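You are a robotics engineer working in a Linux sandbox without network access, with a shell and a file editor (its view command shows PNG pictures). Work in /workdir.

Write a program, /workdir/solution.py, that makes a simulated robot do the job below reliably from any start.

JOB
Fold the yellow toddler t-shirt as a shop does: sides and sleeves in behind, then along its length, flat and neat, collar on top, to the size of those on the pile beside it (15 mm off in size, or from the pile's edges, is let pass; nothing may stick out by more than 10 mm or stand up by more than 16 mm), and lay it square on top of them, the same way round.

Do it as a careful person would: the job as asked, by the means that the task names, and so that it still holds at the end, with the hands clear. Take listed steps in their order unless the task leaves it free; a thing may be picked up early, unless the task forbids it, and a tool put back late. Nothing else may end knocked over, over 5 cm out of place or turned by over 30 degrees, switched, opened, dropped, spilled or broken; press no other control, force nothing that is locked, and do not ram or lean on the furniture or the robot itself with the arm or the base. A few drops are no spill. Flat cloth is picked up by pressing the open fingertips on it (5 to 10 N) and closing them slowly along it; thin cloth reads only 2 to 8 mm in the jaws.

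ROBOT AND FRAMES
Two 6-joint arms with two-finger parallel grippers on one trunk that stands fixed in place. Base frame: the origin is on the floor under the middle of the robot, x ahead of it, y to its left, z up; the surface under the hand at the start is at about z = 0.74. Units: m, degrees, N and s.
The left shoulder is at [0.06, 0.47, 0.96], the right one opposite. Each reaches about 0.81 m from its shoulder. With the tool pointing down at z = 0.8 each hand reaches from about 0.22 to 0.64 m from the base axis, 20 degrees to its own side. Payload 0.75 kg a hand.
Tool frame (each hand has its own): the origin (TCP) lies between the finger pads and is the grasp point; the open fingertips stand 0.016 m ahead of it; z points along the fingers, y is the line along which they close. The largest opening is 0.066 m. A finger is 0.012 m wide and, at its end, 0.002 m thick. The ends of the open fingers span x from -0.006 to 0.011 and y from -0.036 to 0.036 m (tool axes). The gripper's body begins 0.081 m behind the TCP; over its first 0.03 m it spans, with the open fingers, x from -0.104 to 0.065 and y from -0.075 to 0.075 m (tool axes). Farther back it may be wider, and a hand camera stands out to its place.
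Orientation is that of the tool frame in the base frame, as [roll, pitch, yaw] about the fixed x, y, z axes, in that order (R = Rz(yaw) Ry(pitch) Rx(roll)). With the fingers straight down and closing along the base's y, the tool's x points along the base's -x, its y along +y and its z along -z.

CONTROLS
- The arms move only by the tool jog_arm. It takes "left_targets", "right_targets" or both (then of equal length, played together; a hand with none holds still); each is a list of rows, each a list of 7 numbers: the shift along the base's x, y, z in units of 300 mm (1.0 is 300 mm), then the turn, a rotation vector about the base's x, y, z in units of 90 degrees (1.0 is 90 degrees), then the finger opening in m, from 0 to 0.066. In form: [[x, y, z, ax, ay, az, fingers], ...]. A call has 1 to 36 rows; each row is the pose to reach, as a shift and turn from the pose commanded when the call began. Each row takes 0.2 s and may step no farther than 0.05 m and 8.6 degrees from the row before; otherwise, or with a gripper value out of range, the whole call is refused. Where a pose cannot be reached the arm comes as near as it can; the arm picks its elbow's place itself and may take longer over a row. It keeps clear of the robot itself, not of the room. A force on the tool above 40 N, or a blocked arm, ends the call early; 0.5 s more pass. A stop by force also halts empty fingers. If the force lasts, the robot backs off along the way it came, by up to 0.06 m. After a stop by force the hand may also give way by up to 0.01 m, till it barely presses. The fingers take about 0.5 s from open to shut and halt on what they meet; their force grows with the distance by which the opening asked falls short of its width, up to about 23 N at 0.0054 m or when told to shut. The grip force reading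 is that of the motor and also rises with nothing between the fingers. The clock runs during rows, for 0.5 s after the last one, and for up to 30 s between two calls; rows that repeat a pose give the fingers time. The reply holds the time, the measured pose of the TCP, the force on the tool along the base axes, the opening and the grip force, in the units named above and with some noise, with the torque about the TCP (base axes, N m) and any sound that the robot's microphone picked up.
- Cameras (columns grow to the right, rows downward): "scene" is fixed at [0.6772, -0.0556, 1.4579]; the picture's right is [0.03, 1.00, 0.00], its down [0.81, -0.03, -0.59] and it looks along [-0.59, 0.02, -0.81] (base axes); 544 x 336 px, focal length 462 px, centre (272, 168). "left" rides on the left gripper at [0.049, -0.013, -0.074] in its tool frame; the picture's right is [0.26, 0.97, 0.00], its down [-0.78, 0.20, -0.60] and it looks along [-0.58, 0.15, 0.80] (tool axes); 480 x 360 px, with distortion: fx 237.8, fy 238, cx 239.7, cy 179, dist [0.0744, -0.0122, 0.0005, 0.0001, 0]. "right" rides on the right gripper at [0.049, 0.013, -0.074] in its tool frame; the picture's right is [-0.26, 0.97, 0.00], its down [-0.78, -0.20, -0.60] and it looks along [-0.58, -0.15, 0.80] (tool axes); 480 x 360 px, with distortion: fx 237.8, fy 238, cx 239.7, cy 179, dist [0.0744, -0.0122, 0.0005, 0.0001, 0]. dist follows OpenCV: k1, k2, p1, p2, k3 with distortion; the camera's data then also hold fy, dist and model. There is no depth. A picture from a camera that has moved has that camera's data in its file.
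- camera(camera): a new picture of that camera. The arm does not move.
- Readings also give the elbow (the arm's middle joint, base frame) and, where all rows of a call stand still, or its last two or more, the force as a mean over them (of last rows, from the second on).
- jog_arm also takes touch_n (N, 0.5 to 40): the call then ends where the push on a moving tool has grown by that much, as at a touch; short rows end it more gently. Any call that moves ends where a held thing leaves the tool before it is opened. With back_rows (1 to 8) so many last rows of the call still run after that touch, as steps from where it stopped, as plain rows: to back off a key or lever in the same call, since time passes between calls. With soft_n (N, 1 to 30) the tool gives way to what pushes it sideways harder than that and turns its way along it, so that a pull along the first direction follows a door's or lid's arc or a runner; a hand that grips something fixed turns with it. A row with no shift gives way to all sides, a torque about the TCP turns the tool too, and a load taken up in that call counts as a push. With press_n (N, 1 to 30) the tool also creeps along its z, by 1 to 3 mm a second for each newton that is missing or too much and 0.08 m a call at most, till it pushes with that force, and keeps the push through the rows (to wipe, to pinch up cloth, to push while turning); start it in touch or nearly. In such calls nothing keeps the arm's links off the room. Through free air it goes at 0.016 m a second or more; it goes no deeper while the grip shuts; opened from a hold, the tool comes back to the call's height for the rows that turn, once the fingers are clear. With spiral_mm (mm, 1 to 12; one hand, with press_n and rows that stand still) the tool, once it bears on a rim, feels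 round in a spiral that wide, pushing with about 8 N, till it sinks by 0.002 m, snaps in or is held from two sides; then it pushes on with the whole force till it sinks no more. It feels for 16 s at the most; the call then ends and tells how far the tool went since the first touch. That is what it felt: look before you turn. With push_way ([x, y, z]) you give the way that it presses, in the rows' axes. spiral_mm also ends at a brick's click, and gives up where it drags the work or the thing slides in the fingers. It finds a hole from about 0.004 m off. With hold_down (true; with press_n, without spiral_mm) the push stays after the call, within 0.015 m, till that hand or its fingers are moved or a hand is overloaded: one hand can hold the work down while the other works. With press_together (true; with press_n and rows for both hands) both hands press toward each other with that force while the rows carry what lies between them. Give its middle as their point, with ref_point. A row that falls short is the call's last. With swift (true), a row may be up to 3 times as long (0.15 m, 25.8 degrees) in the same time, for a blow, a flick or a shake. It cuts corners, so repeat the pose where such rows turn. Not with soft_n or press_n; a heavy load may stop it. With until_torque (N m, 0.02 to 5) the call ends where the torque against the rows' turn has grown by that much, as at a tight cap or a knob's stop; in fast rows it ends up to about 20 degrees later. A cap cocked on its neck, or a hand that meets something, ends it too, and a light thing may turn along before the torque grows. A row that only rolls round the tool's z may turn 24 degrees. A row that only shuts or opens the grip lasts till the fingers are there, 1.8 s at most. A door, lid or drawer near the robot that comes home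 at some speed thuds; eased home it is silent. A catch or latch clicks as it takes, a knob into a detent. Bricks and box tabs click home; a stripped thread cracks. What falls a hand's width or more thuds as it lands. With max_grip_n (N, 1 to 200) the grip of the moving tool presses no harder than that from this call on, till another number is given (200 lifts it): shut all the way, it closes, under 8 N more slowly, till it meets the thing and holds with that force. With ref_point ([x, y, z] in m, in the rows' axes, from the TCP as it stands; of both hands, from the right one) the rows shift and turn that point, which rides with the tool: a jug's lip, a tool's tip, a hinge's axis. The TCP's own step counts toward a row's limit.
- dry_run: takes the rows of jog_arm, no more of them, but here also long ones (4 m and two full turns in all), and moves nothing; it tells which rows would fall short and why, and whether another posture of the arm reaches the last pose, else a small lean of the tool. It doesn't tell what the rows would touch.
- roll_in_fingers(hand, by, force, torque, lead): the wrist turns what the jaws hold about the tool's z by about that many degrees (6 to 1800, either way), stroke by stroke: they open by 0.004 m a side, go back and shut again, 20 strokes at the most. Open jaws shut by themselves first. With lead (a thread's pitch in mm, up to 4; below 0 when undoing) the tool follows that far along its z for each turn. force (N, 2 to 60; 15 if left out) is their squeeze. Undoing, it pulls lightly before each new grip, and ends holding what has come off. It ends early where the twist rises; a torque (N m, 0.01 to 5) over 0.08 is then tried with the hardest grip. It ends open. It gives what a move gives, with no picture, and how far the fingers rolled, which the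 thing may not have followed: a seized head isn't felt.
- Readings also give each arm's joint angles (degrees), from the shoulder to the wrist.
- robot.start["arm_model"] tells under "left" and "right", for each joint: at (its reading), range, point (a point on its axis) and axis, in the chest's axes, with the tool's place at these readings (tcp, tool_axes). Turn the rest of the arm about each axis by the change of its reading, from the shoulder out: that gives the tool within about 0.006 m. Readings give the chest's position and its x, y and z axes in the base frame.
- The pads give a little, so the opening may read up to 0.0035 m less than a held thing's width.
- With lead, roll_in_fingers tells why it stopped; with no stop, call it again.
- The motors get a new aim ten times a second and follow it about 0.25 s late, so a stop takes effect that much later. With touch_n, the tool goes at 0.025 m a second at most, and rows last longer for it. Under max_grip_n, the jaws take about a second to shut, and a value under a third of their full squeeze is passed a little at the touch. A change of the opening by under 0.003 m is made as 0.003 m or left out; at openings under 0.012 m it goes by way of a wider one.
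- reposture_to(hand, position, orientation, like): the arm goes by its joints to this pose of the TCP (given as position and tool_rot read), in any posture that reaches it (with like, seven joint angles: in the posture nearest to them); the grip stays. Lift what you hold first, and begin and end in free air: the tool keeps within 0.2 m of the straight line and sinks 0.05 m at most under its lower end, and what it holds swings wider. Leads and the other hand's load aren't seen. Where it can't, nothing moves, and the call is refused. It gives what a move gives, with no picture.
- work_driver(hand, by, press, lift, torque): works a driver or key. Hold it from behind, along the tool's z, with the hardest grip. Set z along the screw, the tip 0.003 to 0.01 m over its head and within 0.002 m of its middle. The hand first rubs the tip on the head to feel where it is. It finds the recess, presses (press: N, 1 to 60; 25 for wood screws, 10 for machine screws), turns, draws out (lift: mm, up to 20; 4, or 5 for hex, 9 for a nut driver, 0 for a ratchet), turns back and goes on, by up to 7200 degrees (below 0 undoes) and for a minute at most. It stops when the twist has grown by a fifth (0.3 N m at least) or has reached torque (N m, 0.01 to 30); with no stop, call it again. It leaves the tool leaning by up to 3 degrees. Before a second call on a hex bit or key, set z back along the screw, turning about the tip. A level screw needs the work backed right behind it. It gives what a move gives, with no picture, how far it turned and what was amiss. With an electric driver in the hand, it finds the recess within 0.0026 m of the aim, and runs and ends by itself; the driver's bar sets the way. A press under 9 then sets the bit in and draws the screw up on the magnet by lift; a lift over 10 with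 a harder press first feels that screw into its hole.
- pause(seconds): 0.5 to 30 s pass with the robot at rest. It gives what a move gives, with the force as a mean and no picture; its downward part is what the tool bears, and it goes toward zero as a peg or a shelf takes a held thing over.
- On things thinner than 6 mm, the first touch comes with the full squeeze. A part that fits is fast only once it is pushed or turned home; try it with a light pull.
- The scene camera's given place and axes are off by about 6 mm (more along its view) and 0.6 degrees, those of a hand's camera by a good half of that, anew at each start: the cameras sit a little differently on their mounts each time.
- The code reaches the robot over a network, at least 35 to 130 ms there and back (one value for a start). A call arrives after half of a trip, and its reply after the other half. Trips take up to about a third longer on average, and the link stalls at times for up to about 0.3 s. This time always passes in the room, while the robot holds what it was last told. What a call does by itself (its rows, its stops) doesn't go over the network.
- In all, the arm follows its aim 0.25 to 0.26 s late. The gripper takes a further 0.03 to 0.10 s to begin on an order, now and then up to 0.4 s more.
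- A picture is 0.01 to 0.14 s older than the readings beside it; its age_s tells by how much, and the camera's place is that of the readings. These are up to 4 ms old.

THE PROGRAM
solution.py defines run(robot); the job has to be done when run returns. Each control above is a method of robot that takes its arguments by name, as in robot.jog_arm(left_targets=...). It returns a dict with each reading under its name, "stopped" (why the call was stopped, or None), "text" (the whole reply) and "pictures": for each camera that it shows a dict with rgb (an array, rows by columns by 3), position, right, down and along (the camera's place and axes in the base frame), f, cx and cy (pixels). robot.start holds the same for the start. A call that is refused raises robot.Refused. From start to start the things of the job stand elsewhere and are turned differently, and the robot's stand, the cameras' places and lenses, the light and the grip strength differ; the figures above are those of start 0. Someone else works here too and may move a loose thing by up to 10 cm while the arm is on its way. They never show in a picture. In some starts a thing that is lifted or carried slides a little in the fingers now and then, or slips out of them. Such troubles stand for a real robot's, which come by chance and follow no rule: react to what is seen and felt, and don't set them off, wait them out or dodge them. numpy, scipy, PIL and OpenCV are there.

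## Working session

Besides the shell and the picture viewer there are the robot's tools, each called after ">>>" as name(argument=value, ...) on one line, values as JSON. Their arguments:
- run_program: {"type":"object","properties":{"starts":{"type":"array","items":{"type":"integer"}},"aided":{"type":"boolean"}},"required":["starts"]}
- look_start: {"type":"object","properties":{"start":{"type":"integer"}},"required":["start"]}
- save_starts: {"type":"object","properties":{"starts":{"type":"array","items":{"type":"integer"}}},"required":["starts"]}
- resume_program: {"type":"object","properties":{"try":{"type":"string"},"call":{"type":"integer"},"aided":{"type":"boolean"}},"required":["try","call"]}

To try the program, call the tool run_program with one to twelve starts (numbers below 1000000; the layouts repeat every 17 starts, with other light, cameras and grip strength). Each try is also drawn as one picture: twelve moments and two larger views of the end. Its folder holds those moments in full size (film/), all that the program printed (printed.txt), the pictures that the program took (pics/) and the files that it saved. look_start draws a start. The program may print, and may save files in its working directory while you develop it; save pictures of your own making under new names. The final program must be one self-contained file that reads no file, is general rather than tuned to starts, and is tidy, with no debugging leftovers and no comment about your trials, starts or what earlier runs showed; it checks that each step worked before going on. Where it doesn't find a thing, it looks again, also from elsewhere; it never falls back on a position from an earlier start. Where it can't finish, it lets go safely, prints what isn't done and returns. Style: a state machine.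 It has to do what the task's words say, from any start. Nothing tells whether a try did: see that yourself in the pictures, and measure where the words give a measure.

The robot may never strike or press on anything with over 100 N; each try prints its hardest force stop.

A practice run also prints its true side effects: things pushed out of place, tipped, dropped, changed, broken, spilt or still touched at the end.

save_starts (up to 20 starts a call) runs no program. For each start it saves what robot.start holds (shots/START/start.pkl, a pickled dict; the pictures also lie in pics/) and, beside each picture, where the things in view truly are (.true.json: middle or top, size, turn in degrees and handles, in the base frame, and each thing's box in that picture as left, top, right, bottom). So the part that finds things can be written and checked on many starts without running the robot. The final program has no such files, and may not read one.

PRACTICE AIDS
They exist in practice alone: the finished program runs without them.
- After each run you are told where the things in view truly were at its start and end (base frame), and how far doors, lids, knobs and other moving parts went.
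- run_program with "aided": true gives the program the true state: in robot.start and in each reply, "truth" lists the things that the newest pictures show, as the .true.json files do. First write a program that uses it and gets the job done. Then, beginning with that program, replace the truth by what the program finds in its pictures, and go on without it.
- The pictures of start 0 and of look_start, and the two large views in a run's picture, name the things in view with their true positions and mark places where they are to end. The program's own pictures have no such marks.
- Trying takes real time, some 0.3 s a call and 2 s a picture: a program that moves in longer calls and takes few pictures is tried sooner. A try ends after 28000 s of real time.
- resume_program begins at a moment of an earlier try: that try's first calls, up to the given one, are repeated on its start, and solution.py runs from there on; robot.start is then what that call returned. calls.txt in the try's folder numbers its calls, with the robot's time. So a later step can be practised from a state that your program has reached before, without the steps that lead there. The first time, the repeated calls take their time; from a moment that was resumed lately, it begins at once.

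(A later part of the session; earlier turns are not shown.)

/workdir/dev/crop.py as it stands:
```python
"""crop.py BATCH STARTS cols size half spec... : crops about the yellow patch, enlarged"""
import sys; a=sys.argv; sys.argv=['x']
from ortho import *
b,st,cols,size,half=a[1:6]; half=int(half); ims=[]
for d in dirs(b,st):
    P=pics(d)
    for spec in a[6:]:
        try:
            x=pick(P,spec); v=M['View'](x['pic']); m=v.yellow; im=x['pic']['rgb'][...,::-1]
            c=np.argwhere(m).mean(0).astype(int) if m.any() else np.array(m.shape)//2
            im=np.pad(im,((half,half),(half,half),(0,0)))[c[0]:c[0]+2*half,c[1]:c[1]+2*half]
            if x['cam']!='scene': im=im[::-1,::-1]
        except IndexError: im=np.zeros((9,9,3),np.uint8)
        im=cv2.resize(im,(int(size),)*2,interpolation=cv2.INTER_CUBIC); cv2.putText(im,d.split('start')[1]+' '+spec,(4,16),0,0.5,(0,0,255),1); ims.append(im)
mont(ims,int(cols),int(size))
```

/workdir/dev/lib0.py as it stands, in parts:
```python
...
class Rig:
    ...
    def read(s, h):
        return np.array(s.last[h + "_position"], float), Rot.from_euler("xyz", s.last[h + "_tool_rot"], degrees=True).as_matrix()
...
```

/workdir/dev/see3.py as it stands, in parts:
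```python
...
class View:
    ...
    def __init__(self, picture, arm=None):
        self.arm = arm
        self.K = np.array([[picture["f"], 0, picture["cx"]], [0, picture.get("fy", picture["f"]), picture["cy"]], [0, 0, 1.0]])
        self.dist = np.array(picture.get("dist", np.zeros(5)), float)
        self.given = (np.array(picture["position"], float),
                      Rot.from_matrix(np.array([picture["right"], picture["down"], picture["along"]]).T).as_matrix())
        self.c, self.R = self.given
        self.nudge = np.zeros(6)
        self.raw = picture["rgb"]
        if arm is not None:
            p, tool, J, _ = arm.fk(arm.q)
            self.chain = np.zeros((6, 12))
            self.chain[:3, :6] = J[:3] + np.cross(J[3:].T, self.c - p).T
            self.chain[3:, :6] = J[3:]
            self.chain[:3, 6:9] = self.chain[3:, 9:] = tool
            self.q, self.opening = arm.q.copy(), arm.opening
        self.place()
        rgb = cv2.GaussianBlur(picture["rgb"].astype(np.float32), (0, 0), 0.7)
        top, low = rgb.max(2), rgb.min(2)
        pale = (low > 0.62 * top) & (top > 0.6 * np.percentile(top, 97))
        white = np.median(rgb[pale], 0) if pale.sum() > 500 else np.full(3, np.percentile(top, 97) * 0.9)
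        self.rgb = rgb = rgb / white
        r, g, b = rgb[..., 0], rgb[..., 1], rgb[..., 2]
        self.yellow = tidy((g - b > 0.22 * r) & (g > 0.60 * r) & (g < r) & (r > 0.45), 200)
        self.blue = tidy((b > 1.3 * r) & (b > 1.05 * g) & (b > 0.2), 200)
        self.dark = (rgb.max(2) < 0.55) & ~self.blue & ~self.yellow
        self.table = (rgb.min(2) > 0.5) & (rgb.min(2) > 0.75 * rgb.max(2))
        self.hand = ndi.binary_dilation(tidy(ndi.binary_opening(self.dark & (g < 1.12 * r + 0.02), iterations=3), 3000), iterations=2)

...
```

View /workdir/runs/015_start1167/film.png

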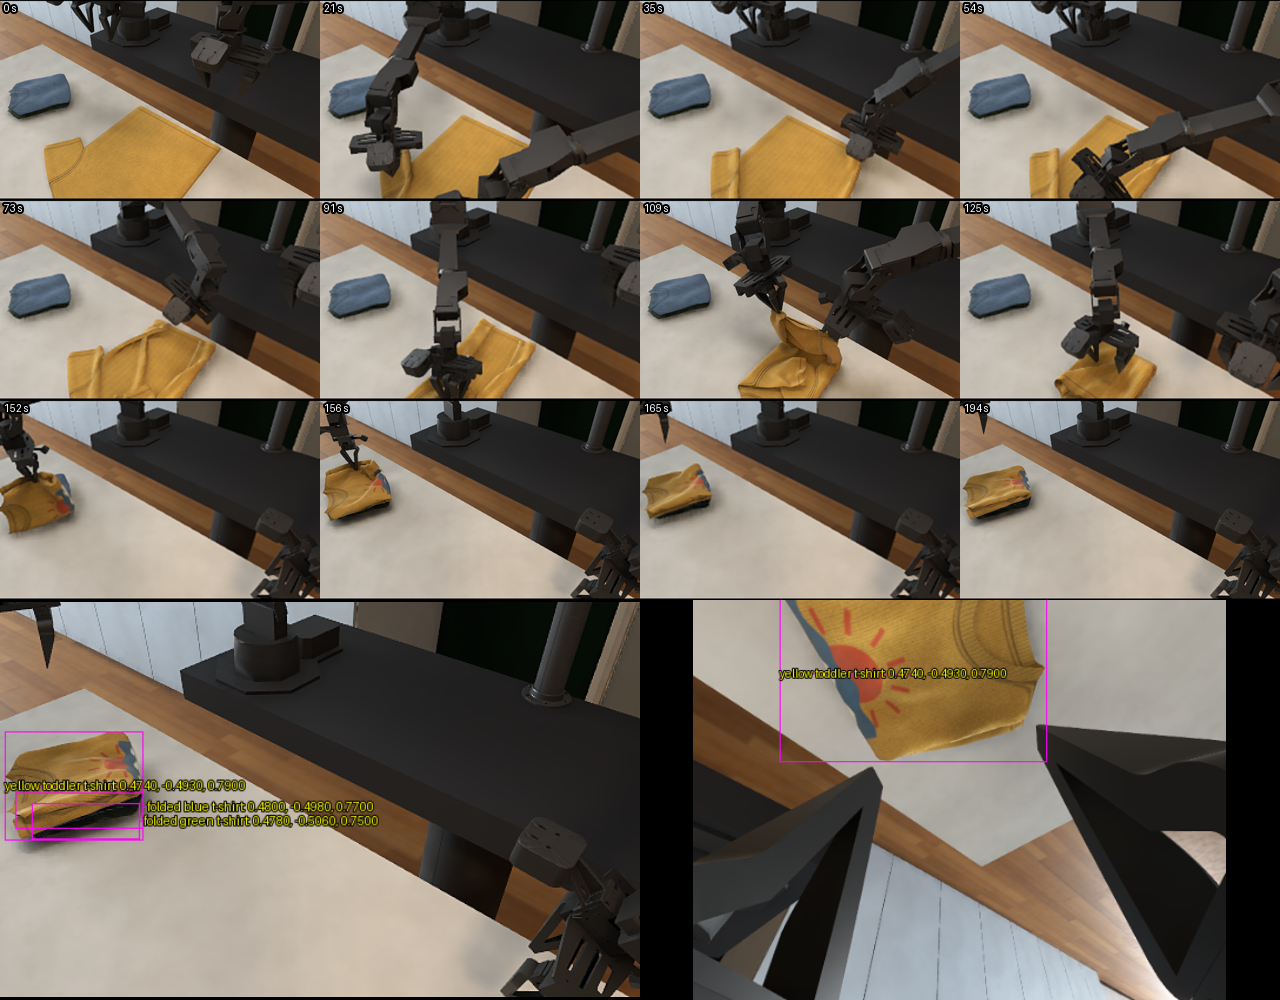

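```bash
cd /workdir/dev; python3 crop.py 015 1167,1191,1137,1113 6 215 55 haul:l:0 haul:l:1 haul:l:2 haul:l:3 laid:l patted:l
```

```text
(no output)
```

View /tmp/a.png

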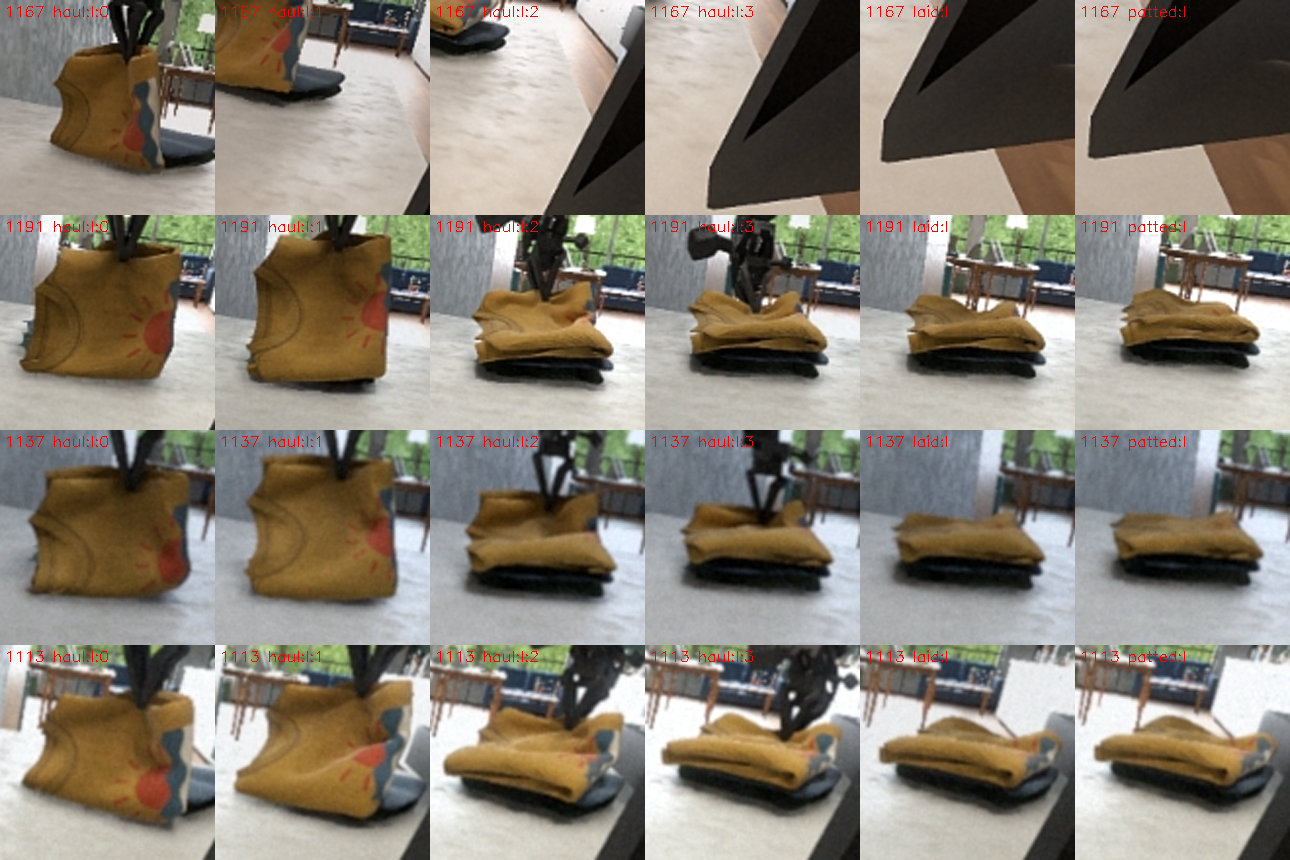

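```bash
cd /workdir/dev; python3 hmap.py 015 1040,1061,1097,1113,1137,1167,1191,1219 4 laid patted
```

```text
(no output)
```

View /tmp/a.png

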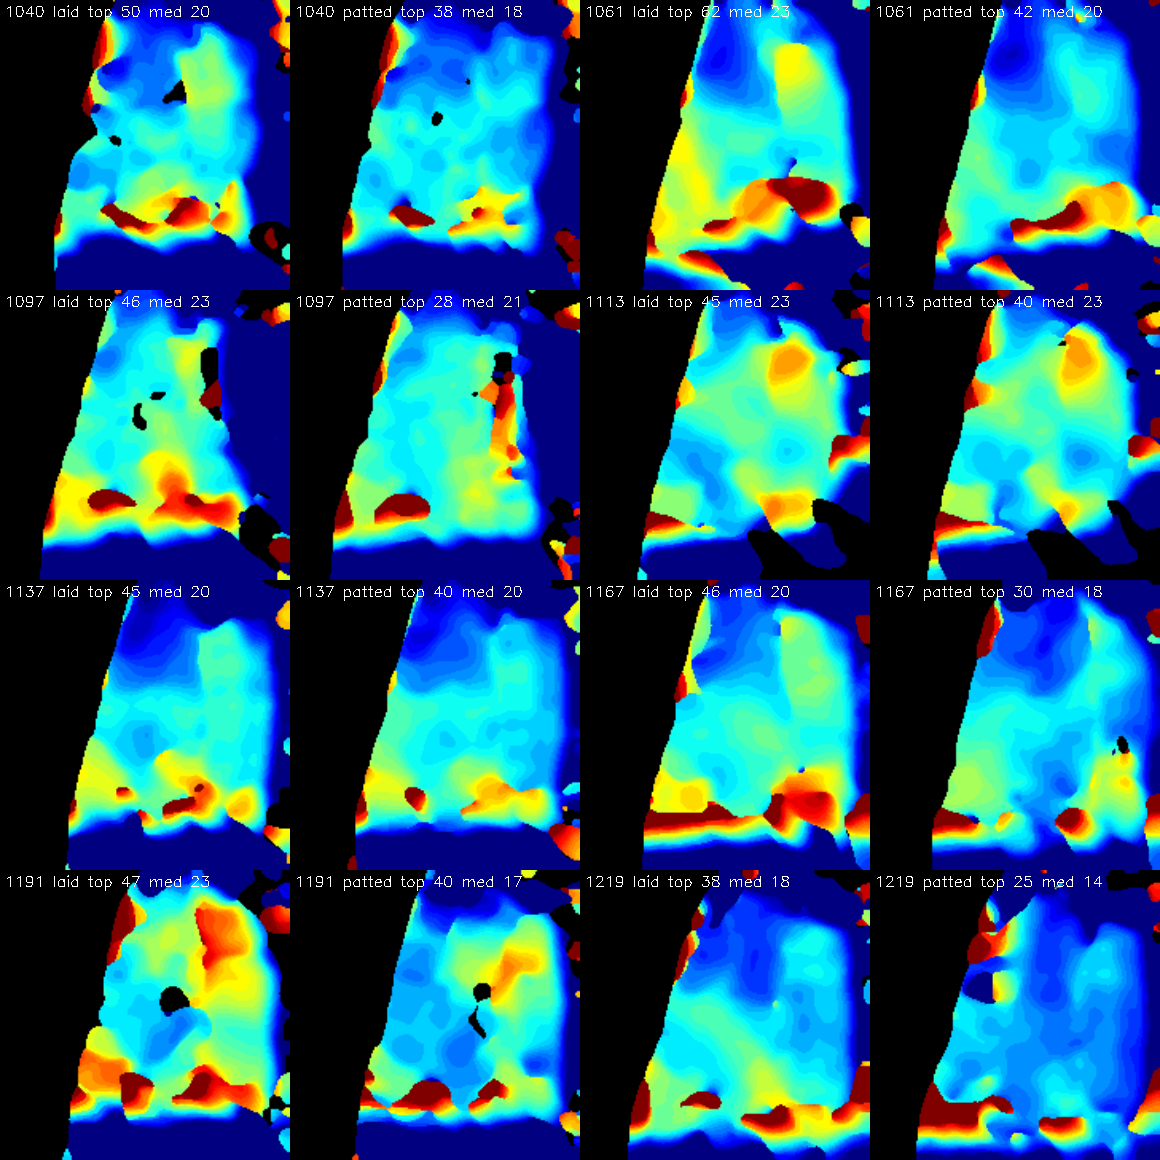

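```bash
cd /workdir/dev; python3 show.py 015 1040,1085,1097,1219,1167,1191 3 300 haul:r
```

```text
(no output)
```

View /tmp/a.png

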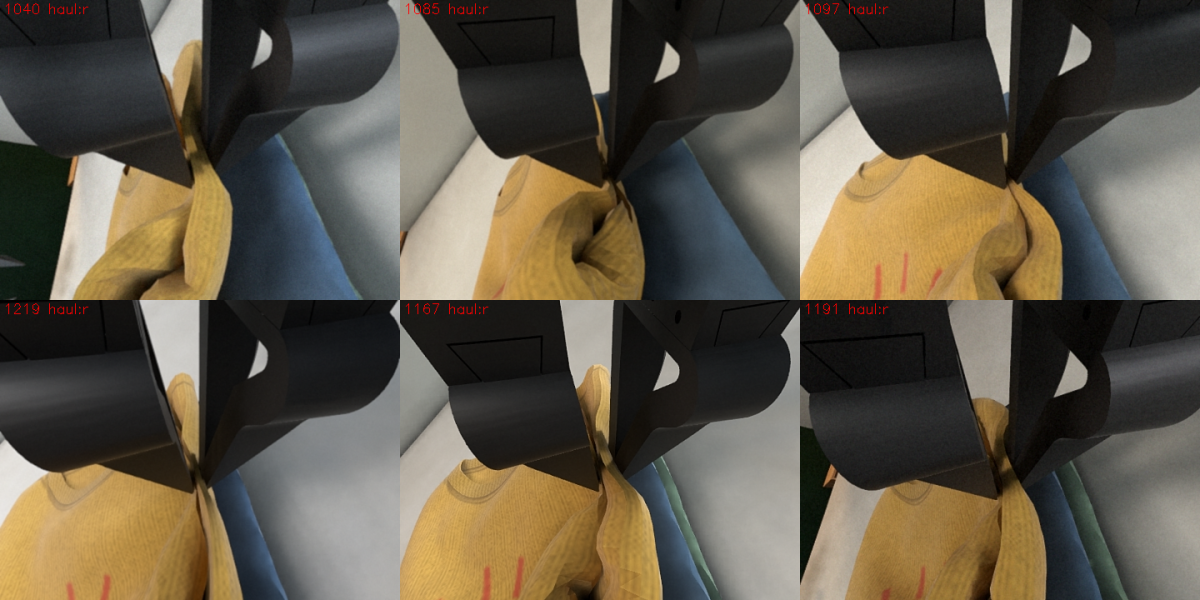

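```bash
cd /workdir/dev; python3 - <<'E'
import re
s=open('see3.py').read()
s=s.replace("ndi.binary_opening(self.dark & (g < 1.12 * r + 0.02), iterations=3)","ndi.binary_opening(self.dark & (g < 0.36) & (g < 1.12 * r + 0.02), iterations=3)")
open('see3.py','w').write(s)
E
python3 t15.py | cut -d'|' -f3- 
```

```text
 edge n=83 v=[-84.7 -82.2 -80.9] | P [-1. -0.] 1.0 [191. 173.] 146/146
 edge n=97 v=[-86.  -83.2 -81.6] | P [-1. -3.] -0.2 [190. 170.] 157/157
 edge n=75 v=[-85.2 -83.2 -82.4] | P [ 3. -1.] 0.3 [190. 172.] 190/190
 edge n=93 v=[-83.  -80.6 -78.9] | P [ 0. -1.] -0.3 [191. 171.] 145/145
 edge n=84 v=[-80.7 -78.4 -77. ] | P [6. 4.] 0.9 [191. 172.] 187/187
 edge n=80 v=[-86.4 -83.8 -82.1] | P [-2.  1.] 0.6 [189. 173.] 167/167
 edge n=19 v=[-87.2 -87.1 -86.9] | P [-4. -1.] -0.0 [191. 171.] 140/140
 edge n=94 v=[-78.6 -76.5 -75. ] | P [-0.  5.] -0.2 [191. 173.] 143/143
 edge n=81 v=[-86.7 -84.1 -82.4] | P [-2. -5.] 0.2 [192. 173.] 101/101
 edge n=81 v=[-78.2 -75.9 -74.4] | P [-0.  6.] 1.0 [191. 173.] 173/173
 edge n=76 v=[-83.6 -80.9 -79.1] | P [-3. -1.] -0.0 [191. 173.] 155/155
 edge n=77 v=[-85.9 -83.5 -81.9] | P [-5. -5.] -0.1 [191. 173.] 200/200
```

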